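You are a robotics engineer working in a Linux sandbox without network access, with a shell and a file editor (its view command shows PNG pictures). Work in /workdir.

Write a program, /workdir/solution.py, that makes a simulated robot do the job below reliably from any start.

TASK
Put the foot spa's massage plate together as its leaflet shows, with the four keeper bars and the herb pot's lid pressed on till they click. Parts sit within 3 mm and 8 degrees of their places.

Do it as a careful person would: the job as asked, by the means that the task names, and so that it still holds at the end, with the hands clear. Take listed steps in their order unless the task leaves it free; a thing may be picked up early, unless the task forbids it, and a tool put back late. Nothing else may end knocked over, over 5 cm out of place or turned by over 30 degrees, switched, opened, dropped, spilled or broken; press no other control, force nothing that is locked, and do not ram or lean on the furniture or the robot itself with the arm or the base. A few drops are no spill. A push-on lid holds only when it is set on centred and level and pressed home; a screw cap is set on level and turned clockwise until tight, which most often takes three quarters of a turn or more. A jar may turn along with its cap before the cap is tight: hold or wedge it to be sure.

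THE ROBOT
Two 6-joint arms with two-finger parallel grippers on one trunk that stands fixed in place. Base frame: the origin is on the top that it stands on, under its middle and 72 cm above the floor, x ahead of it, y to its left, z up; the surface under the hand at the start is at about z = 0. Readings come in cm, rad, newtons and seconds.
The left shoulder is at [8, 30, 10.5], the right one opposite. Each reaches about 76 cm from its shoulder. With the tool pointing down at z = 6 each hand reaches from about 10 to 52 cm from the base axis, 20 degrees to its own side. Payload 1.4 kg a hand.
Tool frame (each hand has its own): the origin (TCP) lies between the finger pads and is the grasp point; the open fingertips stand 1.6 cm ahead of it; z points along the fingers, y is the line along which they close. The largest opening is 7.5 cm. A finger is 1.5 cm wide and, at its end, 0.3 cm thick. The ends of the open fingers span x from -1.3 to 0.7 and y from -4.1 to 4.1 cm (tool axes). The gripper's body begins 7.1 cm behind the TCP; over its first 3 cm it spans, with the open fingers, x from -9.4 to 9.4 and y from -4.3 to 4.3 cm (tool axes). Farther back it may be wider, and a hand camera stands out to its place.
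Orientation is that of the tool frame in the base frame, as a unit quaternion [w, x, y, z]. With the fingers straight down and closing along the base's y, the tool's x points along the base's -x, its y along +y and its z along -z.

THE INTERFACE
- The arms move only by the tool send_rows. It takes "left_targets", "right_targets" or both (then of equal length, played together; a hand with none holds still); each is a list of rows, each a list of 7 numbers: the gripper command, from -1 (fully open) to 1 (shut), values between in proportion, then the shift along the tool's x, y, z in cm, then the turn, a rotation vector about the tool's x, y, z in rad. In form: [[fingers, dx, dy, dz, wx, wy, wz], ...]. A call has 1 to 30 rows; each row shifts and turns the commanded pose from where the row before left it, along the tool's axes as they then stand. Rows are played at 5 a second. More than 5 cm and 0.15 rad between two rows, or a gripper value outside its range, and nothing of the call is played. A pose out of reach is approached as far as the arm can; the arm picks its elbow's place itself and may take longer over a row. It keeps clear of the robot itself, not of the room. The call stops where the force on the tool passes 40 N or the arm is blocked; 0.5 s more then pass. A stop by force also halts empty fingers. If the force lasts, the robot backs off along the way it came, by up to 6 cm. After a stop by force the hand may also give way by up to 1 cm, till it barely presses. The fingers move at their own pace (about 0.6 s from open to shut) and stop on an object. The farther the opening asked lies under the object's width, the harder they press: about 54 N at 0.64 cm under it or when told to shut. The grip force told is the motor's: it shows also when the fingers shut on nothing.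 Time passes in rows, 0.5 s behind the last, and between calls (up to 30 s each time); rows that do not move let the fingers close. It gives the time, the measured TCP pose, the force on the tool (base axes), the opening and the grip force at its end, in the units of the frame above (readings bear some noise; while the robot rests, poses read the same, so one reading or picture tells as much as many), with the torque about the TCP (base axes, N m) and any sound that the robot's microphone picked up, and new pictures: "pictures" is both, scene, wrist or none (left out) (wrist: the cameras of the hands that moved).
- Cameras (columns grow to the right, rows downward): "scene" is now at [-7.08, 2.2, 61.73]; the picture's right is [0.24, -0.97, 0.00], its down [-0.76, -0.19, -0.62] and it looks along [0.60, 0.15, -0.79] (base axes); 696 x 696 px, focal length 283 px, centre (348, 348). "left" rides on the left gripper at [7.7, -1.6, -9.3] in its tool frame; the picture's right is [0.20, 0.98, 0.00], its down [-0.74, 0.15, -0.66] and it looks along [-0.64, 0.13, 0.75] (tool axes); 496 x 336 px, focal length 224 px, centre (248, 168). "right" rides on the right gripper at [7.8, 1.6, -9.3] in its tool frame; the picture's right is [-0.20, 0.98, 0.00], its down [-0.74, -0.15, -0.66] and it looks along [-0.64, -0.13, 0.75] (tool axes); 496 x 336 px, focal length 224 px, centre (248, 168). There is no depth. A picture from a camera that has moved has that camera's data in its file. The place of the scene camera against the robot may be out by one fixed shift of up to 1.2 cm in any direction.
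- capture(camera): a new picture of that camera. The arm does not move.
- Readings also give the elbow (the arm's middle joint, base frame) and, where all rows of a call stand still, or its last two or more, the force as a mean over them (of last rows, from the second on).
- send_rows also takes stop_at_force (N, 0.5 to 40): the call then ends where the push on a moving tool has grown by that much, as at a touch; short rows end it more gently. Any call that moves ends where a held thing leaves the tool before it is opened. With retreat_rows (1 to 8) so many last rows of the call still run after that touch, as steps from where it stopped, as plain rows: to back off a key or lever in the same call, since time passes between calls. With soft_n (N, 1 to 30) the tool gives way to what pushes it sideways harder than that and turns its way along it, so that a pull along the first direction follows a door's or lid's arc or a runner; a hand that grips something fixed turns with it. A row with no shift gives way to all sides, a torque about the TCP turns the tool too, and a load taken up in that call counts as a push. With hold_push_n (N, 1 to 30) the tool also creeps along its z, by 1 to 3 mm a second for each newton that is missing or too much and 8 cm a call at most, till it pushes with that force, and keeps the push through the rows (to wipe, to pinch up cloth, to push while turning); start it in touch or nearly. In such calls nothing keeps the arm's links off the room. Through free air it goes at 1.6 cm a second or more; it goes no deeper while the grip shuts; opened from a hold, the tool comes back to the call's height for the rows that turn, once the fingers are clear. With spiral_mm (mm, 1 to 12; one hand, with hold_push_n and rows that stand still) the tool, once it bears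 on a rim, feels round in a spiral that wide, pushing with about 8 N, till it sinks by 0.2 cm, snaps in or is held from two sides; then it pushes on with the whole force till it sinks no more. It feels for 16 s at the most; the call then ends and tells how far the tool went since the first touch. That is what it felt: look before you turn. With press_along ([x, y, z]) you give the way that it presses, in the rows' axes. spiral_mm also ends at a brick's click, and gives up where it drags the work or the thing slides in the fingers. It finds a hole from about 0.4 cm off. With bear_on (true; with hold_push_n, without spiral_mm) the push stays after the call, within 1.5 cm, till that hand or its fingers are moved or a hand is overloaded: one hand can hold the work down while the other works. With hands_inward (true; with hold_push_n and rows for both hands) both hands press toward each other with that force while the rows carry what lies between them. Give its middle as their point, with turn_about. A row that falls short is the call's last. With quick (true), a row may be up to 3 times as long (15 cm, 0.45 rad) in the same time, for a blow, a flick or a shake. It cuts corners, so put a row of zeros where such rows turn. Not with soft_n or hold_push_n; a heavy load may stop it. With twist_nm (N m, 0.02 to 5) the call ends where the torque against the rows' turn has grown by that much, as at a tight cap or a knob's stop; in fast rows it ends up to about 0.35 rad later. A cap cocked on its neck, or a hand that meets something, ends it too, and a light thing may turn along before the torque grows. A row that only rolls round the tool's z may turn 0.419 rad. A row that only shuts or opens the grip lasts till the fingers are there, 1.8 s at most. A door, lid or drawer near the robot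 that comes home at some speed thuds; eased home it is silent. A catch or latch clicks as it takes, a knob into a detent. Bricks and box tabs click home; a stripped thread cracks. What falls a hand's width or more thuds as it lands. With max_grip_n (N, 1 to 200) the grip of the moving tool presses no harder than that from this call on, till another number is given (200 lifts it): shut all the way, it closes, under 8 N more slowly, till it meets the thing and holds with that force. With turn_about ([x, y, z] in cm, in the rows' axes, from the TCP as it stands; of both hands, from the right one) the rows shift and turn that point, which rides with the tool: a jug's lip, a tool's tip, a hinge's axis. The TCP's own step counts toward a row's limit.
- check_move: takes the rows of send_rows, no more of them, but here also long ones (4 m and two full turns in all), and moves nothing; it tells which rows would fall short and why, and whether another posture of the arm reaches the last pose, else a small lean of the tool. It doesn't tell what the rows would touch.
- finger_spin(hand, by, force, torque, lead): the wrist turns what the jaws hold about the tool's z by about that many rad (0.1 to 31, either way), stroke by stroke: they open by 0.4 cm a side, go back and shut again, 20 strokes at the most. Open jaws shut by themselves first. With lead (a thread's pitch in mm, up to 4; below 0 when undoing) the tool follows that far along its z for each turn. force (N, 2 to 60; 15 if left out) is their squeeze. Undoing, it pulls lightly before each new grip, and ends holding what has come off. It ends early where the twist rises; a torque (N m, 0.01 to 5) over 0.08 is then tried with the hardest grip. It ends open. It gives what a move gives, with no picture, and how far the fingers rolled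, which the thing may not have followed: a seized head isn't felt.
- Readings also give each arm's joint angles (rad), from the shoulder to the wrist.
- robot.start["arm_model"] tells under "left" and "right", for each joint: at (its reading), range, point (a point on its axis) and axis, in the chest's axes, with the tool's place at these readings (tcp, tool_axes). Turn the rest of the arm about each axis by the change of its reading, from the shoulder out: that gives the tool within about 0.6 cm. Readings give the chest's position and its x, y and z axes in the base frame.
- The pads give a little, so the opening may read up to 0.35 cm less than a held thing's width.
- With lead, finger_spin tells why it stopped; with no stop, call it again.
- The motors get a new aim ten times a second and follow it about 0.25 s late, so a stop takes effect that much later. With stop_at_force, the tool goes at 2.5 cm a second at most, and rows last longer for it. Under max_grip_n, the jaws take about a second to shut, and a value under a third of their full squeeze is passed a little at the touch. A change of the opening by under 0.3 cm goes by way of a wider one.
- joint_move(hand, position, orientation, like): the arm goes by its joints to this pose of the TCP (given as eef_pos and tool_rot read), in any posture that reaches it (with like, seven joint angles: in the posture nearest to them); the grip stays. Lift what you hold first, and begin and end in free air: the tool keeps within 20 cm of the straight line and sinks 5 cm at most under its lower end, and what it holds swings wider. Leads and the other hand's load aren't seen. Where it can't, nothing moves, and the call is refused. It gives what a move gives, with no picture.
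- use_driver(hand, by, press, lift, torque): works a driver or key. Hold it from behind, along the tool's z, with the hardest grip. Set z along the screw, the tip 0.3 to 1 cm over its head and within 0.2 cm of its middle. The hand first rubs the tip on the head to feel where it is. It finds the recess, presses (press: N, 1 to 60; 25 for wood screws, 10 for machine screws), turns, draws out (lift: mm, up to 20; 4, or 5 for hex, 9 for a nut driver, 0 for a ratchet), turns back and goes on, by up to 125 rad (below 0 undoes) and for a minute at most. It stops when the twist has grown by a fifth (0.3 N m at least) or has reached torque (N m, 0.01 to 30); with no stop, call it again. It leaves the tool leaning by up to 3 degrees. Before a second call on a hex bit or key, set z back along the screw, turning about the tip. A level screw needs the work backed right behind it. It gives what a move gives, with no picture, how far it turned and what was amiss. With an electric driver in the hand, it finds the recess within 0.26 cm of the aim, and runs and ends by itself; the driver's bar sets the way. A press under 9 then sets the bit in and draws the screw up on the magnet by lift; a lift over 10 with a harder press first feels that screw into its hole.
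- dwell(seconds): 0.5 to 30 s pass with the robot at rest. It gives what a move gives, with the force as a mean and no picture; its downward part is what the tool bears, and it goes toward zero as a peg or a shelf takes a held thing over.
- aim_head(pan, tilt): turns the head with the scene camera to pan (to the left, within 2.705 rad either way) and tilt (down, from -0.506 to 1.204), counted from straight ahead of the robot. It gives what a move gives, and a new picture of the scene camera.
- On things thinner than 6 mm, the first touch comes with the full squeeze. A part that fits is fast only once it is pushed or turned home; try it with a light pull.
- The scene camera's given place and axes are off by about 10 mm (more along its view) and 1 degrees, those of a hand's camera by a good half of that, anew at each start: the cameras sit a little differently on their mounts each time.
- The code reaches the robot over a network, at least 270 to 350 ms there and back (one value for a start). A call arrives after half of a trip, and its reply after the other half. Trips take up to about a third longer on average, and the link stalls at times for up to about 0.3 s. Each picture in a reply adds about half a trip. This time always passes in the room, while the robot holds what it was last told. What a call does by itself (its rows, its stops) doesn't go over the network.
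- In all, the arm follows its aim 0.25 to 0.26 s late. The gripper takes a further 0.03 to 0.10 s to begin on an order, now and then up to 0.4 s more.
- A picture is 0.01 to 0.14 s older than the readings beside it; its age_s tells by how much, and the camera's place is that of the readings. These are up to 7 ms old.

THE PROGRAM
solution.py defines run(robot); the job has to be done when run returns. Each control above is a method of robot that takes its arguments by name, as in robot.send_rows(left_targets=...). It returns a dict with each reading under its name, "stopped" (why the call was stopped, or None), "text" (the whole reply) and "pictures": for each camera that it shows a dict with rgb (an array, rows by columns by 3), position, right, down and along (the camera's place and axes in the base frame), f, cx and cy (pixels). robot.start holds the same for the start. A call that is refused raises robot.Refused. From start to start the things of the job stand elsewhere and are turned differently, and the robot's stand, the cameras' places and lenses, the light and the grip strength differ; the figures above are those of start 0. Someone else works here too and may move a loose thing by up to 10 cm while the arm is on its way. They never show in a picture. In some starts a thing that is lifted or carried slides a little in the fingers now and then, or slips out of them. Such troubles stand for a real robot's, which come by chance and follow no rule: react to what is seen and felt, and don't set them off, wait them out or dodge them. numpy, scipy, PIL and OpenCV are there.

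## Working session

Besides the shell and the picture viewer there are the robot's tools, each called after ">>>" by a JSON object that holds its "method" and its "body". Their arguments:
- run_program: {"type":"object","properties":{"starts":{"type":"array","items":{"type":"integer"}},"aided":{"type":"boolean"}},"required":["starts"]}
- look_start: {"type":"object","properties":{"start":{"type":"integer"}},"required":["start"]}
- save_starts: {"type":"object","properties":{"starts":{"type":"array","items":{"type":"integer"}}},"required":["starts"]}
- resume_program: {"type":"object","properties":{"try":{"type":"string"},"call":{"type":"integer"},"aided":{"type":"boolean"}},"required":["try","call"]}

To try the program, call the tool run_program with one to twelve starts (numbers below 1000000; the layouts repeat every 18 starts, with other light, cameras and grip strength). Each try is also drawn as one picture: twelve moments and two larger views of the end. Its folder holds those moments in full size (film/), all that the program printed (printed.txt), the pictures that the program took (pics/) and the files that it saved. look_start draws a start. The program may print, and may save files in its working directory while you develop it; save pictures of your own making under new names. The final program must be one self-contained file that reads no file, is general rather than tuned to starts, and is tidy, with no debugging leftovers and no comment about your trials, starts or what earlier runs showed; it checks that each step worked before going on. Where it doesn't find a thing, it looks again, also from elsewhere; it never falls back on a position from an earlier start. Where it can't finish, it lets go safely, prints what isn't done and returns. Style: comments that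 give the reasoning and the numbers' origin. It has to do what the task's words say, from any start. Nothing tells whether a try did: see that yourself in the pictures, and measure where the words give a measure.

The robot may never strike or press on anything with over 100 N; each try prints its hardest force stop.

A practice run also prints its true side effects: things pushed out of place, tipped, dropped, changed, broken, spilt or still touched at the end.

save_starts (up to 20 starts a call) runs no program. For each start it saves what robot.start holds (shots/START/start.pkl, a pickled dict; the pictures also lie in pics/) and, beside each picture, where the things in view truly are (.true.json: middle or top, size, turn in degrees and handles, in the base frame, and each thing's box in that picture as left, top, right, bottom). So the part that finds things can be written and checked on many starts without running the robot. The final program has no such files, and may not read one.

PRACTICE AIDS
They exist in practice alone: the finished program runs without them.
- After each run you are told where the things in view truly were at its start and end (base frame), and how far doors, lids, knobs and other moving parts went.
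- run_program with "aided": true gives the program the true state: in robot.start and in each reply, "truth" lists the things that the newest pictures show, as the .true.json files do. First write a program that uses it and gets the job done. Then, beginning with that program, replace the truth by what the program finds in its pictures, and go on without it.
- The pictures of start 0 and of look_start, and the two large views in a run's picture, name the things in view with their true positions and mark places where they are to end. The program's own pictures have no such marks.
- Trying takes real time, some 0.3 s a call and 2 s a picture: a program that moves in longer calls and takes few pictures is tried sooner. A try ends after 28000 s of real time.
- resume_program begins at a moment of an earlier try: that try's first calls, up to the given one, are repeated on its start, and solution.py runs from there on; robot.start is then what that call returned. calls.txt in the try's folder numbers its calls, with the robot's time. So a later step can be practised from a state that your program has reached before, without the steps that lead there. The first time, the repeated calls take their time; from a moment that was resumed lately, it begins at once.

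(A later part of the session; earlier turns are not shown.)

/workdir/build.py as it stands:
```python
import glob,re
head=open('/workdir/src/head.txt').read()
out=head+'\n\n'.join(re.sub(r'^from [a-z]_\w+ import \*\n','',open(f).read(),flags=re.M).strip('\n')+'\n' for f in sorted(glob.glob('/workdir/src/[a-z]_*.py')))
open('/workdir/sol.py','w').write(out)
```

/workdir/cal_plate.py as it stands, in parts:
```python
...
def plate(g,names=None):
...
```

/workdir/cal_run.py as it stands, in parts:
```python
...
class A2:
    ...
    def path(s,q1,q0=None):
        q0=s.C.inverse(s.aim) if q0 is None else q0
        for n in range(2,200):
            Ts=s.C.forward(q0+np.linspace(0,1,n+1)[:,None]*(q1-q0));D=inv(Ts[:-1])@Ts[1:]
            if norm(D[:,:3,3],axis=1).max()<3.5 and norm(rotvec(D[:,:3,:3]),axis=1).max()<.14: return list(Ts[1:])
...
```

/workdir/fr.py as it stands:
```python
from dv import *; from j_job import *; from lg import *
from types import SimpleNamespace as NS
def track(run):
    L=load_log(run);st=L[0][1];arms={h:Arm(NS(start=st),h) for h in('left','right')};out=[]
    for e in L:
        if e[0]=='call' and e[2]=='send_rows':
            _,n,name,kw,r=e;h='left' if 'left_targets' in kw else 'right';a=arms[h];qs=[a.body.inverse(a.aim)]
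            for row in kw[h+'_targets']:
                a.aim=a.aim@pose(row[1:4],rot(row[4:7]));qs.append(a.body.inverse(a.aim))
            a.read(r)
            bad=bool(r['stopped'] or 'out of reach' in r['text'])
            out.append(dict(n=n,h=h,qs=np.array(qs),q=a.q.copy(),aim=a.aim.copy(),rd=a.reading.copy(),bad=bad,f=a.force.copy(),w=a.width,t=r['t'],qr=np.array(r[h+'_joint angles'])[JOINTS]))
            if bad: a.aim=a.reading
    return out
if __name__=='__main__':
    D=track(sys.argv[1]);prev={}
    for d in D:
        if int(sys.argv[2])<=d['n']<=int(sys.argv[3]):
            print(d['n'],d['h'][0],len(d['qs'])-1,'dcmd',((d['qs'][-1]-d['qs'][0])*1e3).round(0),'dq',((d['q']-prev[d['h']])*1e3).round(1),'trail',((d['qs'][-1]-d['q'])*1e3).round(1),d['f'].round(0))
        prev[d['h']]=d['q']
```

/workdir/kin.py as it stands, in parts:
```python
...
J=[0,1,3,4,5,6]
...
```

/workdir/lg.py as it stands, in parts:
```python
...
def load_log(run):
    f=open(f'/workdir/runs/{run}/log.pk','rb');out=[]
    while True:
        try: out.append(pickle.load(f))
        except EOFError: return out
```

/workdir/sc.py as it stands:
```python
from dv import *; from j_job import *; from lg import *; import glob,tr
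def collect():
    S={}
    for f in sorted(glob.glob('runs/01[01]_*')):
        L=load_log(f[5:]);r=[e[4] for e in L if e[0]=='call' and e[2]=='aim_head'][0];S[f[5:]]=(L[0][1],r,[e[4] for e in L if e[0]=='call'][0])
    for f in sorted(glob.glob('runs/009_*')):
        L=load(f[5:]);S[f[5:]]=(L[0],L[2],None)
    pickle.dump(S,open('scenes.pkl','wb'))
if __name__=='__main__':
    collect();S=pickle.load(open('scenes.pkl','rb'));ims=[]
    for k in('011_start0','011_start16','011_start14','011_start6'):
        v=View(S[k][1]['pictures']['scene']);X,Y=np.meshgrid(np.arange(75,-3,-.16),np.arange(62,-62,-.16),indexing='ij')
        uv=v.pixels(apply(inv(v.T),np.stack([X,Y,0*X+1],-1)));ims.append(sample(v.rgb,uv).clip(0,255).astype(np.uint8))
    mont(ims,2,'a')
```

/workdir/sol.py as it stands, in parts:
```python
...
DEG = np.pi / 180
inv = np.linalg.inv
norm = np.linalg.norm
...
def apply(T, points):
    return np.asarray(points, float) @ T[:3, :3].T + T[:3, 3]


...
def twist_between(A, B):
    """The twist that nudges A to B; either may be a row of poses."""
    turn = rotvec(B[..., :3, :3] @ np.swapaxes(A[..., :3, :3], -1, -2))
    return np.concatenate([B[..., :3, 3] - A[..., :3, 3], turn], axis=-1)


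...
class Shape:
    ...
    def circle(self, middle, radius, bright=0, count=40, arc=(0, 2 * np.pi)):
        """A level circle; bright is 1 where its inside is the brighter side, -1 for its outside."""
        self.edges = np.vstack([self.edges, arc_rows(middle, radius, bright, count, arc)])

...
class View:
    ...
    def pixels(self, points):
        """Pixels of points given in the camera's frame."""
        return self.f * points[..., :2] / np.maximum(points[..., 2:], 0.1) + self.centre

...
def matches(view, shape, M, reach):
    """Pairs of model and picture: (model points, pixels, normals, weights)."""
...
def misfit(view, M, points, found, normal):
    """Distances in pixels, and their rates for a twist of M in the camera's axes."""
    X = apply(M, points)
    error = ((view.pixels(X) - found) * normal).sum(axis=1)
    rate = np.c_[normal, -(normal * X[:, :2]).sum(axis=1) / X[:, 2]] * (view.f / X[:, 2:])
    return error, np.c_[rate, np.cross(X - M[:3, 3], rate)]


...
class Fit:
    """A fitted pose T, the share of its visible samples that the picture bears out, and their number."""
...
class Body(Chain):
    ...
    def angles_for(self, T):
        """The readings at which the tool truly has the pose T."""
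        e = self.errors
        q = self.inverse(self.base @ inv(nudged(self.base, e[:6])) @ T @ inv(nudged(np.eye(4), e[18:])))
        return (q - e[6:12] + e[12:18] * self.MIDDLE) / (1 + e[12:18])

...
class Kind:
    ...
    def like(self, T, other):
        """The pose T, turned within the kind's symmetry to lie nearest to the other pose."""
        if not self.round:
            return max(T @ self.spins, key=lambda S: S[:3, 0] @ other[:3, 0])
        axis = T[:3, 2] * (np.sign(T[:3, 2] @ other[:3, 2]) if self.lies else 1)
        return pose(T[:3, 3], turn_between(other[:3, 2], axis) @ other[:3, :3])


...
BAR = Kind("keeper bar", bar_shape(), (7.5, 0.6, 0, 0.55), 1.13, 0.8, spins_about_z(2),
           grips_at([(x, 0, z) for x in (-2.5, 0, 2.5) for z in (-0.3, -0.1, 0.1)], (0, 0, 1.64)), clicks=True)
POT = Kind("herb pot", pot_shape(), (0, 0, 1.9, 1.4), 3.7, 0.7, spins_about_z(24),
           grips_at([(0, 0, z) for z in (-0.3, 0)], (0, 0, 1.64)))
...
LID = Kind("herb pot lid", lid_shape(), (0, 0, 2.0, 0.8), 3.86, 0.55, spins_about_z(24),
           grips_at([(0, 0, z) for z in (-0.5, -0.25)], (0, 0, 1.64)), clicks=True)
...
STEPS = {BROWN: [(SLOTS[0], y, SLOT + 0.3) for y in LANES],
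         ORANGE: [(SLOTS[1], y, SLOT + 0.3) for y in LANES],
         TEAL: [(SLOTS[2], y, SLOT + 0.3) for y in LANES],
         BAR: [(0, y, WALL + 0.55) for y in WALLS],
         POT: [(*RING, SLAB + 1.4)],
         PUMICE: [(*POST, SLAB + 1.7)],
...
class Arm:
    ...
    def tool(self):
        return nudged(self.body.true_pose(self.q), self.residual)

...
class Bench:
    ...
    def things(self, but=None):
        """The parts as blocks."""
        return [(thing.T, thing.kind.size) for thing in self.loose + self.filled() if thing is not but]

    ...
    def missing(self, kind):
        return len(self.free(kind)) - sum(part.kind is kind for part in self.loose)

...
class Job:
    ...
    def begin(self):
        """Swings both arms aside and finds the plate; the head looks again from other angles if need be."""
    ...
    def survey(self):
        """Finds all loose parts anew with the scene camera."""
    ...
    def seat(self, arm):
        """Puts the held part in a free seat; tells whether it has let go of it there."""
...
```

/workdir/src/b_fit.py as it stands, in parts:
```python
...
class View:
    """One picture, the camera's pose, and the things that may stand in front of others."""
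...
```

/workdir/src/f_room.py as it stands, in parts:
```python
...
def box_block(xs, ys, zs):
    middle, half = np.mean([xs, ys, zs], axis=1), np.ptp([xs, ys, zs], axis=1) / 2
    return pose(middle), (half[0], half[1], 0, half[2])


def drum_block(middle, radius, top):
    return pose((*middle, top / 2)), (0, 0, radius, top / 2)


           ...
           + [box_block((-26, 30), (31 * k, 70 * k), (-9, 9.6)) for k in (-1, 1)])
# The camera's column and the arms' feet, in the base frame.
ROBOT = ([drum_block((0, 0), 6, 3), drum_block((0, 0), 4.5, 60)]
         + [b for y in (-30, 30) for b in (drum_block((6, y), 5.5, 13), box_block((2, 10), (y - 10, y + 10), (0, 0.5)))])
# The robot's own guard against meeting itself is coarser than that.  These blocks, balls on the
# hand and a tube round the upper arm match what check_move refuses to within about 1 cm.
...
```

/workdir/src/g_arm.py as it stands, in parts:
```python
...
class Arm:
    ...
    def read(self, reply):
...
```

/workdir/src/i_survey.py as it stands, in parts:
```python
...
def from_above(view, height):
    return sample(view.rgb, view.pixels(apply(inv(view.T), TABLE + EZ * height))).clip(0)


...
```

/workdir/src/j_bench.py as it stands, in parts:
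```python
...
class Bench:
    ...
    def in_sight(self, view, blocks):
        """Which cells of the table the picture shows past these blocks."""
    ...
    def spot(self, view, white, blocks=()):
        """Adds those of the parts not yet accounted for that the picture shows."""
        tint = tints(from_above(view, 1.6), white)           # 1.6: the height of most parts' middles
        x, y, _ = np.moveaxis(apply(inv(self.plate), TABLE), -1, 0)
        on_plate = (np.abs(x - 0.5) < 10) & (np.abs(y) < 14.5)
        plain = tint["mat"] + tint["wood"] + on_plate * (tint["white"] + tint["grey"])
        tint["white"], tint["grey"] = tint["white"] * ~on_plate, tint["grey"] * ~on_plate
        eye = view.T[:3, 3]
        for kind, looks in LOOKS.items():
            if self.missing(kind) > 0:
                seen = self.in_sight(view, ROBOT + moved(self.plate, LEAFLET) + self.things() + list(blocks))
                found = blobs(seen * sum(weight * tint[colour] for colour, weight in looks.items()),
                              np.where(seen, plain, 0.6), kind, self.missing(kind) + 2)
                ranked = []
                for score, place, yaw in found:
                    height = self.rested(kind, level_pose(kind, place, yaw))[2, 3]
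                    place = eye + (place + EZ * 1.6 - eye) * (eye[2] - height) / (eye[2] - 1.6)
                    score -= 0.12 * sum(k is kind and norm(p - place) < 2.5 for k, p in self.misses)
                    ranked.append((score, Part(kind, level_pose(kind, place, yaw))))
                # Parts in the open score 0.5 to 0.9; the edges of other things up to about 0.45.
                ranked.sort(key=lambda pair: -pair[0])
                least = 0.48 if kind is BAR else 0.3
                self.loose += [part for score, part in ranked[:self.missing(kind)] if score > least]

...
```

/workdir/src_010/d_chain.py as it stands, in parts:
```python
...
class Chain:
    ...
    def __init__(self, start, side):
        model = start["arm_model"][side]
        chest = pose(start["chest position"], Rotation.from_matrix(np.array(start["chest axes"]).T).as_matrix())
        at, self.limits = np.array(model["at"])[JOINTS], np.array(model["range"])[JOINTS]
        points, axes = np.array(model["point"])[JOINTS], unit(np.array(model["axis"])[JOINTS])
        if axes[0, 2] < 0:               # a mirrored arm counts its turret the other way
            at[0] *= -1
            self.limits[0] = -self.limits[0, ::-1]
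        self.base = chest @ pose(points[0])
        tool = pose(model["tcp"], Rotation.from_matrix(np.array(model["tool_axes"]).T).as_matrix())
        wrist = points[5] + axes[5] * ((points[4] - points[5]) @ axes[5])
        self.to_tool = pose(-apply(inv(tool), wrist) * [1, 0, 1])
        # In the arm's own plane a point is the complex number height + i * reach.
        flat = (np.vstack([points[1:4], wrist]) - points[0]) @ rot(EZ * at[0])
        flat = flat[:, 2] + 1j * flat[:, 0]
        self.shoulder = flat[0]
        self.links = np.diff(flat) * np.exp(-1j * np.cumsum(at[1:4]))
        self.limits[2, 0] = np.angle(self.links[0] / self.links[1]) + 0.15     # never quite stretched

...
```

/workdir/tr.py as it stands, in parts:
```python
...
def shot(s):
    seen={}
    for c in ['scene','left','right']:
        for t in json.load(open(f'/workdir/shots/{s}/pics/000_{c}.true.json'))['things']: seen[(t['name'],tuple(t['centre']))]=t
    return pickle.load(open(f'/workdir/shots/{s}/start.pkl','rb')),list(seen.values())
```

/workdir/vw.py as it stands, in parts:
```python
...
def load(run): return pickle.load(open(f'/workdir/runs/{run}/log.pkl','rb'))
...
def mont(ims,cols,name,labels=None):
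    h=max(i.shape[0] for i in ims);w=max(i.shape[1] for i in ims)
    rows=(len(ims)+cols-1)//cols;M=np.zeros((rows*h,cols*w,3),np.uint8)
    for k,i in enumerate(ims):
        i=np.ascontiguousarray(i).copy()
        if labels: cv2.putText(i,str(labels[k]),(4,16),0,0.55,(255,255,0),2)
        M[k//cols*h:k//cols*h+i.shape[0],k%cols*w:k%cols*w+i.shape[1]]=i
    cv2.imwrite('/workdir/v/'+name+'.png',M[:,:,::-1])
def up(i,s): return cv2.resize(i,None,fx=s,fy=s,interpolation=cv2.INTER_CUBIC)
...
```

```bash
cd /workdir; cat lg.py vf.py tr.py vw.py dv.py x2.py; cat t11.py | head -60; ls runs | tail -40; du -sh runs; df -h /workdir | tail -1
```

```text
import pickle
def load_log(run):
    f=open(f'/workdir/runs/{run}/log.pk','rb');out=[]
    while True:
        try: out.append(pickle.load(f))
        except EOFError: return out
"""overlay of logged fits: vf.py run name cols scale n[:what] ..."""
from dv import *; from j_job import *; from lg import *; import tr
SH={k.name:k.shape for k in tr.KINDS.values()};SH['plate']=PLATE
def views(L):
    calls={e[1]:e for e in L if e[0]=='call'};fits={}
    for e in L:
        if e[0]=='fit': fits.setdefault(e[1],[]).append(e)
    return calls,fits
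def mkview(calls,f):
    _,n,what,side,name,VT,T,exp,mount,width,share=f[:11];r=calls[n][4]
    if side=='scene': return View(r['pictures']['scene'],VT)
    return View(r['pictures'][side],VT,[(hand_shape(round(width,1)),inv(mount),.15)])
if __name__=='__main__':
    calls,fits=views(load_log(sys.argv[1]));ims=[];s=float(sys.argv[4])
    for a in sys.argv[5:]:
        n=int(a.rstrip('r'));fs=[f for f in fits.get(n,[]) if f[2]!='fix'] or fits.get(n)
        if not fs: p=list(calls[n][4]['pictures'].values())[0]['rgb'];ims.append(up(p[::-1,::-1],s));continue
        f=fs[-1];v=mkview(calls,f);ims.append(overlay(v,[] if a.endswith('r') else [(SH[f[4]],f[6])],s,gamma=.8,flip=f[3]!='scene'))
    mont(ims,int(sys.argv[3]),sys.argv[2],sys.argv[5:])
from dv import *; from h_plan import *
import json
KINDS={'ribbed brown roller':BROWN,'knobbed orange roller':ORANGE,'fluted teal roller':TEAL,'keeper bar':BAR,'herb pot':POT,'pumice disc':PUMICE,'herb pot lid':LID}
def things(truth):
    """true poses (tilt direction guessed from the board's edge)"""
    rl=np.array([t['centre'] for t in truth if 'roller' in t['name']]);P=pose((rl[:,0].mean()-.1,rl[:,1].mean(),.9));out=[]
    for t in truth:
        if t['name'] not in KINDS: continue
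        k=KINDS[t['name']];c=np.array(t['centre'],float)
        if 'roller' in k.name: out.append((k,yawed(c,(t['yaw']+90)*DEG)@pose(R=k.rest)));continue
        T=yawed(c,(t['yaw']+90)*DEG);l=c-P[:3,3];d=[l[0]-10.2,-23.8-l[0],l[1]-29,-29-l[1]];n=[EX,-EX,EY,-EY][int(np.argmax(d))]
        if k is BAR and t['tilt']==90: T=T@pose(R=rot(EX*np.pi/2))
        elif t['tilt']:
            if k is BAR and t['tilt']<9: n=T[:3,0]*np.sign(T[:3,0]@n)
            T=nudged(T,np.r_[0,0,0,np.cross(EZ,n)*t['tilt']*DEG])
        out.append((k,T))
    return P,out
def shot(s):
    seen={}
    for c in ['scene','left','right']:
        for t in json.load(open(f'/workdir/shots/{s}/pics/000_{c}.true.json'))['things']: seen[(t['name'],tuple(t['centre']))]=t
    return pickle.load(open(f'/workdir/shots/{s}/start.pkl','rb')),list(seen.values())
import pickle,sys,numpy as np,cv2
def load(run): return pickle.load(open(f'/workdir/runs/{run}/log.pkl','rb'))
def pic(r):
    ps=r['pictures']; return ps[r['hand']] if r.get('hand') in ps else list(ps.values())[0]
def mont(ims,cols,name,labels=None):
    h=max(i.shape[0] for i in ims);w=max(i.shape[1] for i in ims)
    rows=(len(ims)+cols-1)//cols;M=np.zeros((rows*h,cols*w,3),np.uint8)
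    for k,i in enumerate(ims):
        i=np.ascontiguousarray(i).copy()
        if labels: cv2.putText(i,str(labels[k]),(4,16),0,0.55,(255,255,0),2)
        M[k//cols*h:k//cols*h+i.shape[0],k%cols*w:k%cols*w+i.shape[1]]=i
    cv2.imwrite('/workdir/v/'+name+'.png',M[:,:,::-1])
def up(i,s): return cv2.resize(i,None,fx=s,fy=s,interpolation=cv2.INTER_CUBIC)
if __name__=='__main__':
    log=load(sys.argv[1]);s=float(sys.argv[2]);cols=int(sys.argv[3]);idx=[int(a) for a in sys.argv[5:]]
    mont([up(pic(log[i])['rgb'][::-1,::-1],s) for i in idx],cols,sys.argv[4],idx)
import os; os.environ["OMP_NUM_THREADS"]="1"; os.environ["OPENBLAS_NUM_THREADS"]="1"
import sys; sys.path.insert(0,'/workdir/src'); sys.path.insert(0,'/workdir')
from b_fit import *
from vw import *
np.set_printoptions(suppress=True,linewidth=200,precision=3)
def overlay(view,items,s=2,flip=True,gamma=1.0,base=None):
    im=up((255*(view.rgb.clip(0,255)/255)**gamma).astype(np.uint8),s) if base is None else base
    for shape,T in items:
        M=inv(view.T)@T
        pts,found,n,w=matches(view,shape,M,2+(2 if shape.rough else 0))
        if not len(pts): continue
        e,_=misfit(view,M,pts,found,n)
        for p,ee,ww in zip(view.pixels(apply(M,pts)),e,w):
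            col=(0,255,0) if abs(ee)<0.5 and ww>0.3 else (0,120,255) if abs(ee)<1 and ww>0.3 else (255,0,0)
            cv2.circle(im,tuple((((p+.5)*s-.5)*16).astype(int)),int(12*max(1,s/3)),col,-1,cv2.LINE_AA,4)
    return im[::-1,::-1] if flip else im
from dev import *
def run(robot):
    raw=robot;robot=Spy(robot);J=Job(robot);rng=np.random.default_rng(int(os.getcwd().split('start')[-1]))
    rows={a.side+'_targets':a.rows(list(a.body.forward(np.linspace(a.q,a.body.inverse(a.park),19)))[1:]+[a.park]*2) for a in J.arms}
    r=robot.send_rows(**rows,pictures='wrist')
    for a in J.arms: a.read(r);a.aim=a.park
    r=robot.aim_head(pan=0.0,tilt=1.0)
    a=J.arms[rng.integers(2)];sg=np.sign(a.body.base[1,3]);b=a.body
    a.play(list(b.forward(a.sweep([a.q,b.inverse(a.leaning((28,14*sg,15),.1,0))])))[1:])
    out=[];t0=time.time()
    while len(out)<260:
        c,r0,r1=[((6,30*sg),7,19),((0,0),5,15),((6,-30*sg),7,17)][rng.choice(3,p=[.5,.35,.15])]
        ang=rng.uniform(-1.6,1.6);p=np.r_[np.array(c)+rng.uniform(r0,r1)*np.array([np.cos(ang),np.sin(ang)]),rng.choice([1.9,2.5,6.5,11])]
        T=pose(p,rot(EZ*rng.uniform(0,7))@DOWN@rot(EY*rng.uniform(-42,42)*DEG));q=b.inverse(T);op=rng.choice([2.3,5,7.5])
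        if b.slack(q)<.03 or clearance(T[None],hand_balls(op),[drum_block((0,0),3,60),drum_block((6,30),4,10),drum_block((6,-30),4,10)])[0]<0: continue
        a.opening=op;path=a.sweep([b.inverse(a.aim),q])[1:]
        if len(path)>30: continue
        try: r=raw.check_move(**{a.side+'_targets':a.rows(list(b.forward(path)))})
        except raw.Refused as e: r={'text':'REFUSED '+str(e)}
        out.append((a.side,op,path,r['text']))
    pickle.dump(out,open('cm.pkl','wb'));say(time.time()-t0)
from dv import *; from i_survey import *; import tr,time
S=pickle.load(open('scenes.pkl','rb'));ims=[]
for k in('011_start1','011_start10','011_start13','011_start4','011_start6','011_start0'):
    st,r,_=S[k];v=View(r['pictures']['scene']);P=find_plate(v)
    W=white_of(v,P);top=from_above(v,1.6);tt=tints(top,W)
    loc=apply(inv(P),TABLE);ok=~((np.abs(loc[...,0])<9)&(np.abs(loc[...,1])<13.5))
    lf=Shape();lf.box((0,9),(-21,21),(0,30));v.screens=[(lf,inv(v.T)@P@pose((11.7,0,-MAT),rot(EY*20*DEG)),0)]
    ok&=v.shows(Shape(),inv(v.T),(TABLE+EZ*1.6).reshape(-1,3)).reshape(ok.shape)
    for kind in(PUMICE,LID):
      tint=sum(w*tt[c] for c,w in LOOKS[kind].items())*ok;pl=np.where(ok,tt['mat']+tt['wood'],.6)
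      for s,p,yaw in blobs(tint,pl,kind,4 if kind is PUMICE else 2):
        i,j=int(p[0]/CELL),int((p[1]+62)/CELL);c=lambda a:np.pad(a,((24,24),(24,24),(0,0)))[i:i+48,j:j+48][::-1,::-1]
        im=np.vstack([up(c(top).clip(0,255).astype(np.uint8),2.5),up(c((255*np.dstack([tint,pl,0*pl]).clip(0,1)).astype(np.uint8)),2.5)]);ims.append((im,f'{kind.name[:2]} {s:.2f}'))
mont([i for i,_ in ims],12,'a',[l for _,l in ims])
002_start1
003_start0
004_start0
005_start3
006_start3
007_start12
007_start3
007_start7
008_start111
008_start129
008_start147
008_start165
008_start21
008_start3
008_start39
008_start57
008_start75
008_start93
009_start12
009_start21
009_start3
009_start39
010_start1
010_start12
010_start5
010_start9
011_start0
011_start1
011_start10
011_start13
011_start14
011_start16
011_start2
011_start3
011_start4
011_start6
011_start7
011_start8
822M	runs
/dev/vda        252G  2.4G   79G   3% /
```

```bash
cd /workdir; python3 - <<'E'
from lg import *
L=load_log('010_start9')
st=L[0][1]
print(st.keys())
for k,v in st.items():
    if k not in('pictures','arm_model','truth'): print(k,repr(v)[:600])
print(st['truth'][:3])
print(st['pictures']['scene'].keys())
seen=set()
for e in L:
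    if e[0]=='call' and e[2] not in seen:
        seen.add(e[2]);print(e[1],e[2],{k:(v if 'targets' not in k else len(v)) for k,v in e[3].items()});print({k:v for k,v in e[4].items() if k not in('pictures','truth')})
E
cat runs/010_start9/printed.txt | head -30; ls runs/010_start9; cat runs/010_start9/calls.txt | head
```

```text
dict_keys(['stopped', 'text', 't', 'left_eef_pos', 'left_tool_rot', 'left_force', 'left_moment', 'left_gripper_width', 'left_gripper_force', 'left_joint angles', 'left_elbow', 'right_eef_pos', 'right_tool_rot', 'right_force', 'right_moment', 'right_gripper_width', 'right_gripper_force', 'right_joint angles', 'right_elbow', 'chest position', 'chest axes', 'head pan, tilt', 'truth', 'pictures', 'arm_model'])
stopped None
text 't: 0.0\nleft_eef_pos: [39.95, 29.65, 12.91]\nleft_tool_rot: [0.003, -0.004, 1.0, -0.003]\nleft_force: [-0.4, 0.6, 0.2]\nleft_moment: [-0.01, -0.01, -0.02]\nleft_gripper_width: 7.49\nleft_gripper_force: 0.0\nleft_joint angles: [0.005, 0.433, 0.0, 1.281, 1.421, 1.564, 0.014]\nleft_elbow: [19.05, 30.1, 34.57]\nright_eef_pos: [40.0, -29.72, 13.13]\nright_tool_rot: [0.004, 0.003, 1.0, 0.004]\nright_force: [0.1, 0.6, -0.6]\nright_moment: [0.03, -0.01, 0.03]\nright_gripper_width: 7.52\nright_gripper_force: 0.0\nright_joint angles: [0.003, 0.433, 0.0, 1.269, 1.429, 1.564, 0.01]\nright_elbow: [19.11, 
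t 0.0
left_eef_pos [39.95, 29.65, 12.91]
left_tool_rot [0.003, -0.004, 1.0, -0.003]
left_force [-0.4, 0.6, 0.2]
left_moment [-0.01, -0.01, -0.02]
left_gripper_width 7.49
left_gripper_force 0.0
left_joint angles [0.005, 0.433, 0.0, 1.281, 1.421, 1.564, 0.014]
left_elbow [19.05, 30.1, 34.57]
right_eef_pos [40.0, -29.72, 13.13]
right_tool_rot [0.004, 0.003, 1.0, 0.004]
right_force [0.1, 0.6, -0.6]
right_moment [0.03, -0.01, 0.03]
right_gripper_width 7.52
right_gripper_force 0.0
right_joint angles [0.003, 0.433, 0.0, 1.269, 1.429, 1.564, 0.01]
right_elbow [19.11, -29.83, 34.45]
chest position [-0.0, 0.0, 10.5]
chest axes [[1.0, 0.0, 0.0], [0.0, 1.0, 0.0], [0.0, 0.0, 1.0]]
head pan, tilt [-0.258, 0.955]
[{'name': 'ribbed brown roller', 'centre': [51.4, 13.5, 2.6], 'size': [7.8, 3.0, 3.0], 'yaw': -90.0, 'tilt': 11, 'foot_top_z': [0.8, 4.4]}, {'name': 'ribbed brown roller', 'centre': [39.4, -31.5, 2.6], 'size': [7.8, 3.0, 3.0], 'yaw': -90.0, 'tilt': 11, 'foot_top_z': [0.8, 4.4]}, {'name': 'knobbed orange roller', 'centre': [51.4, -31.5, 2.6], 'size': [7.8, 3.0, 3.0], 'yaw': -90.0, 'tilt': 11, 'foot_top_z': [0.8, 4.4]}]
dict_keys(['position', 'right', 'down', 'along', 'f', 'cx', 'cy', 'age_s', 'rgb'])
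1 send_rows {'left_targets': 15}
{'stopped': None, 'text': "t: 4.4\nleft_eef_pos: [15.8, 53.84, 13.77]\nleft_tool_rot: [0.03, -0.56, 0.828, 0.022]\nleft_force: [0.8, 2.2, 0.3]\nleft_moment: [-0.02, 0.0, 0.0]\nleft_gripper_width: 7.49\nleft_gripper_force: 0.0\nleft_joint angles: [-1.18, 0.044, 0.0, 1.719, 1.304, 1.574, 0.009]\nleft_elbow: [7.22, 32.85, 36.67]\nright_eef_pos: [40.0, -29.7, 13.14]\nright_tool_rot: [0.004, 0.003, 1.0, 0.004]\nright_force: [-0.1, -0.2, 0.2]\nright_moment: [0.01, 0.01, -0.02]\nright_gripper_width: 7.52\nright_gripper_force: 0.0\nright_joint angles: [0.005, 0.433, 0.0, 1.269, 1.429, 1.564, 0.01]\nright_elbow: [19.11, -29.83, 34.45]\nleft joints allow a turn about the tool's z of: [2.094, -2.094]\nchest position: [-0.0, 0.0, 10.5]\nchest axes: [[1.0, 0.0, 0.0], [0.0, 1.0, 0.0], [0.0, 0.0, 1.0]]\nhead pan, tilt: [-0.258, 0.955]", 't': 4.4, 'left_eef_pos': [15.8, 53.84, 13.77], 'left_tool_rot': [0.03, -0.56, 0.828, 0.022], 'left_force': [0.8, 2.2, 0.3], 'left_moment': [-0.02, 0.0, 0.0], 'left_gripper_width': 7.49, 'left_gripper_force': 0.0, 'left_joint angles': [-1.18, 0.044, 0.0, 1.719, 1.304, 1.574, 0.009], 'left_elbow': [7.22, 32.85, 36.67], 'right_eef_pos': [40.0, -29.7, 13.14], 'right_tool_rot': [0.004, 0.003, 1.0, 0.004], 'right_force': [-0.1, -0.2, 0.2], 'right_moment': [0.01, 0.01, -0.02], 'right_gripper_width': 7.52, 'right_gripper_force': 0.0, 'right_joint angles': [0.005, 0.433, 0.0, 1.269, 1.429, 1.564, 0.01], 'right_elbow': [19.11, -29.83, 34.45], "left joints allow a turn about the tool's z of": [2.094, -2.094], 'chest position': [-0.0, 0.0, 10.5], 'chest axes': [[1.0, 0.0, 0.0], [0.0, 1.0, 0.0], [0.0, 0.0, 1.0]], 'head pan, tilt': [-0.258, 0.955]}
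3 aim_head {'pan': 0.0, 'tilt': 1.0}
{'stopped': None, 'text': 't: 9.8\nleft_eef_pos: [15.83, 53.81, 13.77]\nleft_tool_rot: [0.031, -0.559, 0.828, 0.022]\nleft_force: [0.9, 2.4, 1.6]\nleft_moment: [-0.01, 0.02, 0.06]\nleft_gripper_width: 7.49\nleft_gripper_force: 0.0\nleft_joint angles: [-1.178, 0.044, 0.0, 1.721, 1.302, 1.573, 0.009]\nleft_elbow: [7.22, 32.85, 36.67]\nright_eef_pos: [15.83, -53.74, 13.9]\nright_tool_rot: [0.031, 0.557, 0.829, -0.024]\nright_force: [1.2, -2.2, 0.6]\nright_moment: [0.03, 0.04, -0.03]\nright_gripper_width: 7.52\nright_gripper_force: 0.0\nright_joint angles: [-1.176, 0.038, 0.0, 1.721, 1.306, 1.576, 0.009]\nright_elbow: [7.22, -32.87, 36.7]\nchest position: [-0.0, 0.0, 10.5]\nchest axes: [[1.0, 0.0, 0.0], [0.0, 1.0, 0.0], [0.0, 0.0, 1.0]]\nhead pan, tilt: [-0.002, 1.002]', 't': 9.8, 'left_eef_pos': [15.83, 53.81, 13.77], 'left_tool_rot': [0.031, -0.559, 0.828, 0.022], 'left_force': [0.9, 2.4, 1.6], 'left_moment': [-0.01, 0.02, 0.06], 'left_gripper_width': 7.49, 'left_gripper_force': 0.0, 'left_joint angles': [-1.178, 0.044, 0.0, 1.721, 1.302, 1.573, 0.009], 'left_elbow': [7.22, 32.85, 36.67], 'right_eef_pos': [15.83, -53.74, 13.9], 'right_tool_rot': [0.031, 0.557, 0.829, -0.024], 'right_force': [1.2, -2.2, 0.6], 'right_moment': [0.03, 0.04, -0.03], 'right_gripper_width': 7.52, 'right_gripper_force': 0.0, 'right_joint angles': [-1.176, 0.038, 0.0, 1.721, 1.306, 1.576, 0.009], 'right_elbow': [7.22, -32.87, 36.7], 'chest position': [-0.0, 0.0, 10.5], 'chest axes': [[1.0, 0.0, 0.0], [0.0, 1.0, 0.0], [0.0, 0.0, 1.0]], 'head pan, tilt': [-0.002, 1.002]}
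4 check_move {'left_targets': 2}
{'stopped': None, 'text': 'every row is in reach', 'every row is in reach': ''}
calls.txt
film
film.png
log.pk
notes.txt
pics
printed.txt
solution.py
1 4.4 s send_rows
2 8.2 s send_rows
3 9.8 s aim_head
4 10.3 s check_move
5 16.5 s send_rows
6 17.6 s send_rows
7 24.0 s send_rows
8 25.1 s send_rows
9 31.7 s send_rows
10 32.7 s send_rows
```

```bash
cd /workdir; cat > dev.py <<'E'
import os; os.environ["OMP_NUM_THREADS"]="1"; os.environ["OPENBLAS_NUM_THREADS"]="1"
import sys,pickle,time,traceback,shutil; sys.path.insert(0,'/workdir')
import sol
from sol import *
cv2.setNumThreads(1)
SPY=[None];F=[None]
def say(*a):
    if F[0] is None: F[0]=open('notes.txt','w')
    print(*a,file=F[0],flush=True)
class Spy:
    def __init__(s,robot): s.r=robot;s.start=robot.start;s.Refused=robot.Refused;s.f=open('log.pk','wb');s.n=0;s.last=robot.start;s.dump(('start',robot.start));s.truth=robot.start.get('truth');s.t=0;SPY[0]=s
    def dump(s,x): pickle.dump(x,s.f);s.f.flush()
    def __getattr__(s,name):
        def call(**kw):
            try: r=getattr(s.r,name)(**kw)
            except s.Refused as e: say('  REFUSED',name,e);raise
            s.n+=1;s.dump(('call',s.n,name,kw,r));s.last=r;s.t=r.get('t',s.t)
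            if r.get('truth'): s.truth=r['truth']
            extra=[f'{k}: {v}' for k,v in r.items() if 'heard' in k or k=='stopped' and v]
            extra+=[l[:160] for l in r['text'].split('\n') if 'out of reach' in l or 'fall short' in l]
            if extra: say(f'    [{s.n} t{s.t}]',*extra)
            return r
        return call
def tw(e): return '('+' '.join(f'{x:.1f}' for x in e[:3]*10)+' | '+' '.join(f'{x:.1f}' for x in e[3:]/DEG)+')'
def at(T): return '['+' '.join(f'{x:.1f}' for x in T[:3,3])+']'
def posture(arm,T):
    q=arm.body.angles_for(T);return f'tilt {np.arccos(-T[2,2])/DEG:.0f} pitch {180-q[1:4].sum()/DEG:.0f} side {q[4]/DEG-90:.0f} roll {q[5]/DEG:.0f}'
LAST=[]
_refine=sol.refine
def refine(view,shape,T,expected,*a,**k):
    f=_refine(view,shape,T,expected,*a,**k);f.shape=shape;f.exp=expected;LAST.append(f);return f
sol.refine=refine
def name_of(shape): return next((k.name for k in STEPS if k.shape is shape),'plate')
def logfit(what,arm,view,fit,VT=None):
    s=SPY[0];s.dump(('fit',s.n,what,arm.side,name_of(getattr(fit,'shape',None)),view.T if VT is None else VT,fit.T,getattr(fit,'exp',fit.T),arm.mount,arm.width,fit.share))
def wrap(cls,name,static=False):
    def deco(f):
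        old=getattr(cls,name)
        def new(*a,**k): return f(old,*a,**k)
        setattr(cls,name,staticmethod(new) if static else new)
    return deco
def best(): return max(LAST,key=lambda f:f.share,default=Fit(np.eye(4),0,0,None))
def nearest(T): return min(LAST,key=lambda f:norm(twist_between(f.T,T)*[1,1,.1,3,3,3]),default=Fit(T,0,0,None))
@wrap(Bench,'fix')
def _(old,self,arm,view,model):
    LAST.clear();before=arm.tool;VT=view.T;ok=old(self,arm,view,model);f=best();logfit('fix',arm,view,f,VT)
    say(f'   {SPY[0].n} fix {arm.side[0]} {f.share:.2f}/{f.count}',tw(twist_between(before,arm.tool)) if ok else 'NO');return ok
ARM=[None]
@wrap(Bench,'look')
def _(old,self,arm): ARM[0]=arm;return old(self,arm)
@wrap(Bench,'sight')
def _(old,self,arm,part,view):
    LAST.clear();before=part.T;ok=old(self,arm,part,view);f=nearest(part.T) if ok else best();logfit('sight',arm,view,f)
    say(f'   {SPY[0].n} sight {part.kind.name} {f.share:.2f}/{f.count}',(tw(twist_between(before,part.kind.like(part.T,before)))+at(part.T)+('' if part.upright else ' NOT UPRIGHT')) if ok else 'NO');return ok
@wrap(Bench,'find_in_hand',True)
def _(old,arm,view,*a):
    LAST.clear();before=arm.hold;ok=old(arm,view,*a);f=nearest(arm.tool@arm.hold) if ok else best();logfit('hand',arm,view,f)
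    say(f'   {SPY[0].n} hand {f.share:.2f}/{f.count}',tw(twist_between(before,arm.load.kind.like(arm.hold,before))) if ok else 'NO');return ok
@wrap(Bench,'shows_seated')
def _(old,self,view,seat,*a):
    LAST.clear();ok=old(self,view,seat,*a);f=best();logfit('check',ARM[0],view,f)
    say(f'   {SPY[0].n} check {f.share:.2f}/{f.count}',tw(twist_between(seat.kind.like(seat.T,f.T),f.T)),ok or 'NO');return ok
@wrap(Bench,'spot')
def _(old,self,*a,**k):
    n=len(self.loose);old(self,*a,**k);say(f'  {SPY[0].n} spot',*[p.kind.name.split()[-1 if p.kind in(BAR,POT,LID) else 0]+at(p.T) for p in self.loose[n:]],'| missing',*[k.name for k in STEPS if self.missing(k)>0])
@wrap(Arm,'settle')
def _(old,self,T,*a,**k):
    n=SPY[0].n;old(self,T,*a,**k);say(f'   settled in {SPY[0].n-n}',tw(twist_between(T,self.tool)))
@wrap(Job,'take')
def _(old,self,arm,part,T):
    say(f'{SPY[0].n} t{SPY[0].t:.0f} TAKE {part.kind.name} {arm.side} {at(part.T)}',posture(arm,T));old(self,arm,part,T);say(f'   width {arm.width}')
@wrap(Job,'lower',True)
def _(old,arm,kind,T):
    n=SPY[0].n;say(f'  {n} lower {at(T@arm.hold if arm.load else T)}',posture(arm,T),tw(twist_between(T,arm.tool)));ok=old(arm,kind,T)
    say(f'   lowered in {SPY[0].n-n}',tw(twist_between(T,arm.tool)),SPY[0].last.get(arm.side+'_force'),ok or 'FAILED');return ok
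for nm in('set_down','press','recover','search','calibrate'):
    def mk(nm):
        @wrap(Job,nm)
        def _(old,self,*a,**k):
            if nm!='calibrate' or len(a[0].body.sightings)<3: say(f'{SPY[0].n} t{SPY[0].t:.0f} {nm.upper()}')
            return old(self,*a,**k)
    mk(nm)
def _print(*a): say(f'{SPY[0].n} t{SPY[0].t:.0f} >>',*a);print(f'[{SPY[0].n}]',*a)
sol.print=_print
def run(robot):
    shutil.copy('/workdir/sol.py','sol_used.py')
    t=time.process_time()
    try: sol.run(Spy(robot))
    except Exception: say(traceback.format_exc());print(traceback.format_exc()[-500:])
    say('cpu',time.process_time()-t,'t',SPY[0].t)
E
cat > dv.py <<'E'
import os; os.environ["OMP_NUM_THREADS"]="1"; os.environ["OPENBLAS_NUM_THREADS"]="1"
import sys; sys.path.insert(0,'/workdir')
from sol import *
from vw import *
np.set_printoptions(suppress=True,linewidth=200,precision=3)
def overlay(view,items,s=2,flip=True,gamma=1.0,base=None):
    im=up((255*(view.rgb.clip(0,255)/255)**gamma).astype(np.uint8),s) if base is None else base
    for shape,T in items:
        M=inv(view.T)@T
        pts,found,n,w=matches(view,shape,M,2+(2 if shape.rough else 0))
        if not len(pts): continue
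        e,_=misfit(view,M,pts,found,n)
        for p,ee,ww in zip(view.pixels(apply(M,pts)),e,w):
            col=(0,255,0) if abs(ee)<0.5 and ww>0.3 else (0,120,255) if abs(ee)<1 and ww>0.3 else (255,0,0)
            cv2.circle(im,tuple((((p+.5)*s-.5)*16).astype(int)),int(12*max(1,s/3)),col,-1,cv2.LINE_AA,4)
    return im[::-1,::-1] if flip else im
E
sed -i 's/from dv import \*; from h_plan import \*/from dv import */' tr.py; sed -i 's/ from j_job import \*;//' vf.py
mkdir -p old; mv t?.py t1?.py x1.py x2.py fr.py sc.py em?.py cal_*.py ba.py dd.py ex.py views.py old/ 2>/dev/null
python3 build.py; cat > t_spot.py <<'E'
from dv import *; import tr,time
S=pickle.load(open('scenes.pkl','rb'))
class R:
    Refused=Exception
    def __init__(s,st,r): s.start=st;s.r=r
    def aim_head(s,**k): return s.r
    def capture(s,**k): return s.r
    def send_rows(s,**k): return s.r
for k,(st,r,r1) in S.items():
    t=time.time();J=Job(R(st,r));t1=time.time();J.begin();t2=time.time();J.survey();t3=time.time()
    n=int(k.split('start')[1]);P,th=tr.things(tr.shot(n%18)[1]) if os.path.exists(f'shots/{n%18}') else (None,[])
    out=[]
    for p in J.bench.loose:
        d=min([norm(p.T[:2,3]-(J.bench.plate@inv(P)@T)[:2,3]) for kk,T in th if kk is p.kind],default=99)
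        if d>1: out.append(f'{p.kind.name} {p.T[:3,3].round(1)} off {d:.1f}')
    print(k,f'{t1-t:.1f} {t2-t1:.1f} {t3-t2:.1f}',(J.bench.plate[:3,3]-P[:3,3]).round(1),'missing',[kk.name for kk in STEPS if J.bench.missing(kk)>0],out)
E
python3 t_spot.py
```

```text
Traceback (most recent call last):
  File "/workdir/t_spot.py", line 1, in <module>
    from dv import *; import tr,time
                      ^^^^^^^^^^^^^^
ModuleNotFoundError: No module named 'tr'
```

```bash
cd /workdir; mv old/tr.py .; ls shots; python3 t_spot.py
```

```text
0
1
10
11
12
13
14
15
16
17
2
3
4
5
6
7
8
9
010_start1 0.7 0.8 4.8 [0.6 0.8 0. ] missing ['brown roller', 'orange roller', 'teal roller', 'keeper bar', 'herb pot', 'pumice disc', 'herb pot lid'] []
010_start12 0.7 1.1 4.8 [0.2 0.1 0. ] missing ['brown roller', 'orange roller', 'teal roller', 'keeper bar', 'herb pot', 'herb pot lid'] ['pumice disc [ 4.7 57.7  1.7] off 51.5']
010_start5 0.7 1.1 5.2 [ 2.1 -0.9  0. ] missing ['brown roller', 'orange roller', 'teal roller', 'keeper bar', 'herb pot', 'pumice disc', 'herb pot lid'] []
010_start9 0.8 1.2 5.0 [ 0.1 -1.2  0. ] missing ['brown roller', 'orange roller', 'teal roller', 'keeper bar', 'herb pot', 'herb pot lid'] ['pumice disc [ 3.7 51.4  1.7] off 72.7']
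011_start0 0.8 1.2 4.9 [-1.1  1.4  0. ] missing ['brown roller', 'orange roller', 'teal roller', 'keeper bar', 'herb pot', 'pumice disc', 'herb pot lid'] []
011_start1 0.8 1.2 5.1 [0.6 0.8 0. ] missing ['brown roller', 'orange roller', 'teal roller', 'keeper bar', 'herb pot', 'pumice disc', 'herb pot lid'] []
011_start10 0.9 1.3 4.8 [ 0.8 -1.   0. ] missing ['brown roller', 'orange roller', 'teal roller', 'keeper bar', 'herb pot', 'pumice disc', 'herb pot lid'] []
011_start13 0.7 1.2 4.8 [ 1.1 -1.   0. ] missing ['brown roller', 'orange roller', 'teal roller', 'keeper bar', 'herb pot', 'pumice disc', 'herb pot lid'] []
011_start14 0.8 1.3 5.0 [-0.7 -0.6  0. ] missing ['brown roller', 'orange roller', 'teal roller', 'keeper bar', 'herb pot', 'pumice disc', 'herb pot lid'] []
011_start16 0.7 1.1 5.3 [ 1.  -1.1  0. ] missing ['brown roller', 'orange roller', 'teal roller', 'keeper bar', 'herb pot', 'pumice disc', 'herb pot lid'] []
011_start2 0.7 1.4 4.7 [-0.7  0.9  0. ] missing ['brown roller', 'orange roller', 'teal roller', 'keeper bar', 'herb pot', 'pumice disc', 'herb pot lid'] []
011_start3 0.6 1.1 5.2 [-0.9 -1.   0. ] missing ['brown roller', 'orange roller', 'teal roller', 'keeper bar', 'herb pot', 'pumice disc', 'herb pot lid'] []
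011_start4 0.7 1.2 4.7 [ 0.2 -0.4  0. ] missing ['brown roller', 'orange roller', 'teal roller', 'keeper bar', 'herb pot', 'pumice disc', 'herb pot lid'] []
011_start6 0.7 1.1 5.0 [ 0.3 -1.   0. ] missing ['brown roller', 'orange roller', 'teal roller', 'keeper bar', 'herb pot', 'pumice disc', 'herb pot lid'] []
011_start7 0.7 1.2 4.7 [ 0.7 -1.1  0. ] missing ['brown roller', 'orange roller', 'teal roller', 'keeper bar', 'herb pot', 'pumice disc', 'herb pot lid'] []
011_start8 0.6 1.1 4.2 [-0.2  0.2  0. ] missing ['brown roller', 'orange roller', 'teal roller', 'keeper bar', 'herb pot', 'pumice disc', 'herb pot lid'] []Traceback (most recent call last):
  File "/workdir/t_spot.py", line 10, in <module>
    t=time.time();J=Job(R(st,r));t1=time.time();J.begin();t2=time.time();J.survey();t3=time.time()
                    ~~~^^^^^^^^^
  File "/workdir/sol.py", line 1436, in __init__
    self.arms = [Arm(robot, side) for side in ("left", "right")]
                 ~~~^^^^^^^^^^^^^
  File "/workdir/sol.py", line 865, in __init__
    self.body = Body(robot.start, side)
                ~~~~^^^^^^^^^^^^^^^^^^^
  File "/workdir/sol.py", line 651, in __init__
    super().__init__(start, side)
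    ~~~~~~~~~~~~~~~~^^^^^^^^^^^^^
  File "/workdir/sol.py", line 588, in __init__
    model = start["arm_model"][side]
            ~~~~~^^^^^^^^^^^^^
KeyError: 'arm_model'
```

```bash
cd /workdir; python3 - <<'E'
from dv import *
S=pickle.load(open('scenes.pkl','rb'))
print(S.keys())
mont([S[k][1]['pictures']['scene']['rgb'] for k in ('011_start16','011_start0')],2,'a')
print(S['011_start16'][1]['pictures']['scene']['position'])
E
```

```text
dict_keys(['010_start1', '010_start12', '010_start5', '010_start9', '011_start0', '011_start1', '011_start10', '011_start13', '011_start14', '011_start16', '011_start2', '011_start3', '011_start4', '011_start6', '011_start7', '011_start8', '009_start12', '009_start21', '009_start3', '009_start39'])
[-7.58 -0.01 60.89]
```

View /workdir/v/a.png

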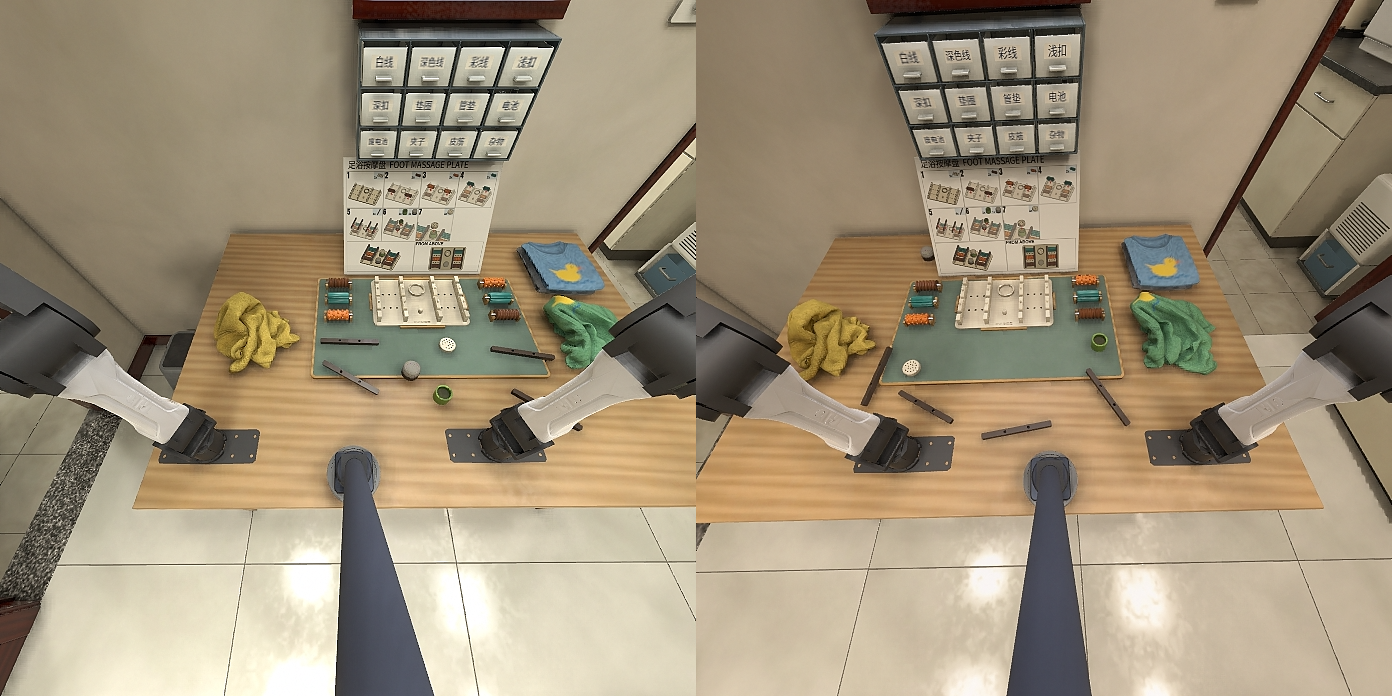

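```bash
cd /workdir; python3 - <<'E'
import re
p='src/f_room.py';s=open(p).read()
s=s.replace('''# The camera's column and the arms' feet, in the base frame.
ROBOT = ([drum_block((0, 0), 6, 3), drum_block((0, 0), 4.5, 60)]
         + [b for y in (-30, 30) for b in (drum_block((6, y), 5.5, 13), box_block((2, 10), (y - 10, y + 10), (0, 0.5)))])
''','''# The feet of the camera's column and of the arms, and the column itself, in the base frame.
FEET = [drum_block((0, 0), 6, 3)] + [
    b for y in (-30, 30) for b in (drum_block((6, y), 5.5, 13), box_block((2, 10), (y - 10, y + 10), (0, 0.5)))]
ROBOT = FEET + [drum_block((0, 0), 4.5, 60)]
''')
open(p,'w').write(s)
p='src/j_bench.py';s=open(p).read()
s=s.replace("self.in_sight(view, ROBOT + moved","self.in_sight(view, FEET + moved")
open(p,'w').write(s)
E
python3 build.py; sed -i "s/^for k,(st,r,r1) in S.items():/for k,(st,r,r1) in list(S.items())[:16]:/" t_spot.py; python3 t_spot.py
```

```text
010_start1 0.7 1.1 4.4 [0.6 0.8 0. ] missing [] []
010_start12 0.5 0.9 5.0 [0.2 0.1 0. ] missing [] []
010_start5 0.8 1.2 5.1 [ 2.1 -0.9  0. ] missing [] []
010_start9 0.8 1.1 4.6 [ 0.1 -1.2  0. ] missing [] []
011_start0 0.8 1.1 5.2 [-1.1  1.4  0. ] missing ['keeper bar'] ['pumice disc [ 4.5 22.   1.7] off 62.9']
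011_start1 0.7 1.2 5.1 [0.6 0.8 0. ] missing [] []
011_start10 0.6 1.1 4.9 [ 0.8 -1.   0. ] missing [] []
011_start13 0.7 0.9 5.1 [ 1.1 -1.   0. ] missing [] ['keeper bar [ 24.8 -36.3   1.5] off 2.8']
011_start14 0.7 1.1 4.2 [-0.7 -0.6  0. ] missing [] []
011_start16 0.7 0.8 4.4 [ 1.  -1.1  0. ] missing ['keeper bar'] []
011_start2 0.8 1.1 3.6 [-0.7  0.9  0. ] missing [] ['keeper bar [ 26.8 -41.1   1.5] off 15.6']
011_start3 0.6 1.1 4.4 [-0.9 -1.   0. ] missing [] []
011_start4 0.7 1.2 5.2 [ 0.2 -0.4  0. ] missing [] []
011_start6 0.9 1.3 5.1 [ 0.3 -1.   0. ] missing [] []
011_start7 0.7 1.3 5.3 [ 0.7 -1.1  0. ] missing [] ['keeper bar [ 23.6 -38.8   1.5] off 25.3']
011_start8 0.7 1.1 5.5 [-0.2  0.2  0. ] missing [] []
```

```bash
cd /workdir; cat > t_spot2.py <<'E'
from dv import *; import tr,time,sol
S=pickle.load(open('scenes.pkl','rb'))
class R:
    Refused=Exception
    def __init__(s,st,r): s.start=st;s.r=r
    def aim_head(s,**k): return s.r
    def capture(s,**k): return s.r
    def send_rows(s,**k): return s.r
ims=[]
ob=sol.blobs
def blobs(tint,plain,kind,count):
    f=ob(tint,plain,kind,count)
    if kind in(BAR,PUMICE): print(' ',kind.name,[(round(float(s),2),tuple(p[:2]),round(y/DEG)) for s,p,y in f])
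    if kind is BAR: ims.append((255*np.dstack([tint,plain,0*plain]).clip(0,1)).astype(np.uint8)[:220][::-1,::-1])
    return f
sol.blobs=blobs
np.set_printoptions(legacy='1.25')
for k in sys.argv[1:]:
    st,r,r1=S[k];print(k)
    J=Job(R(st,r));J.begin();ims.append(from_above(View(r['pictures']['scene'],J.scene),1.6).clip(0,255).astype(np.uint8)[:220][::-1,::-1]);J.survey()
    P,th=tr.things(tr.shot(int(k.split('start')[1])%18)[1]);print('  true',[(J.bench.plate@inv(P)@T)[:2,3].round(1) for kk,T in th if kk is BAR])
mont([up(i,1.5) for i in ims],2,'a')
E
python3 t_spot2.py 011_start0 011_start13 011_start2 011_start7
```

```text
011_start0
  keeper bar [(0.81, (16.5, -12.25), 30), (0.72, (9.0, 7.75), 102), (0.45, (29.25, 40.25), 174), (0.39, (56.0, -23.5), 3), (0.39, (75.5, 50.5), 90), (0.31, (77.0, -19.5), 90)]
  pumice disc [(0.59, (4.5, 22.0), 0), (0.57, (5.5, -21.25), 0), (0.3, (65.5, 39.5), 0)]
  true [array([9.2, 7.5]), array([22.3, 41.4]), array([ 16.5, -12.3]), array([14.6, 28.4])]
011_start13
  keeper bar [(0.83, (36.25, -43.25), 87), (0.78, (24.25, -28.0), 171), (0.77, (19.75, 1.25), 129), (0.7, (24.75, -36.25), 156), (0.48, (29.25, 40.75), 177), (0.42, (56.75, -55.75), 0)]
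  pumice disc [(0.77, (22.25, -13.75), 0), (0.61, (7.0, -22.25), 0), (0.61, (6.75, 21.0), 0)]
  true [array([ 22.3, -35.2]), array([19.6,  1.3]), array([ 36.1, -43.5]), array([ 24. , -28.1])]
011_start2
  keeper bar [(0.92, (31.25, -26.25), 81), (0.88, (24.25, 6.25), 93), (0.72, (13.0, -7.25), 93), (0.49, (26.75, -41.0), 162), (0.46, (33.25, 47.0), 0), (0.42, (55.75, -48.75), 3)]
  pumice disc [(0.71, (19.5, -10.5), 0), (0.59, (4.25, 21.75), 0), (0.55, (6.5, -21.5), 0)]
  true [array([ 31.2, -26.2]), array([13.3, -7.4]), array([24.4,  6. ])]
011_start7
  keeper bar [(0.83, (29.0, 1.75), 48), (0.72, (18.75, -14.0), 174), (0.72, (23.5, -38.75), 153), (0.68, (14.25, -1.5), 114), (0.48, (29.25, 41.0), 177), (0.37, (56.25, -56.0), 177)]
  pumice disc [(0.78, (24.75, -30.5), 0), (0.63, (7.0, 21.25), 0), (0.59, (6.75, -22.0), 0)]
  true [array([ 18.4, -14.1]), array([29. ,  1.7]), array([14.4, -1.5])]
```

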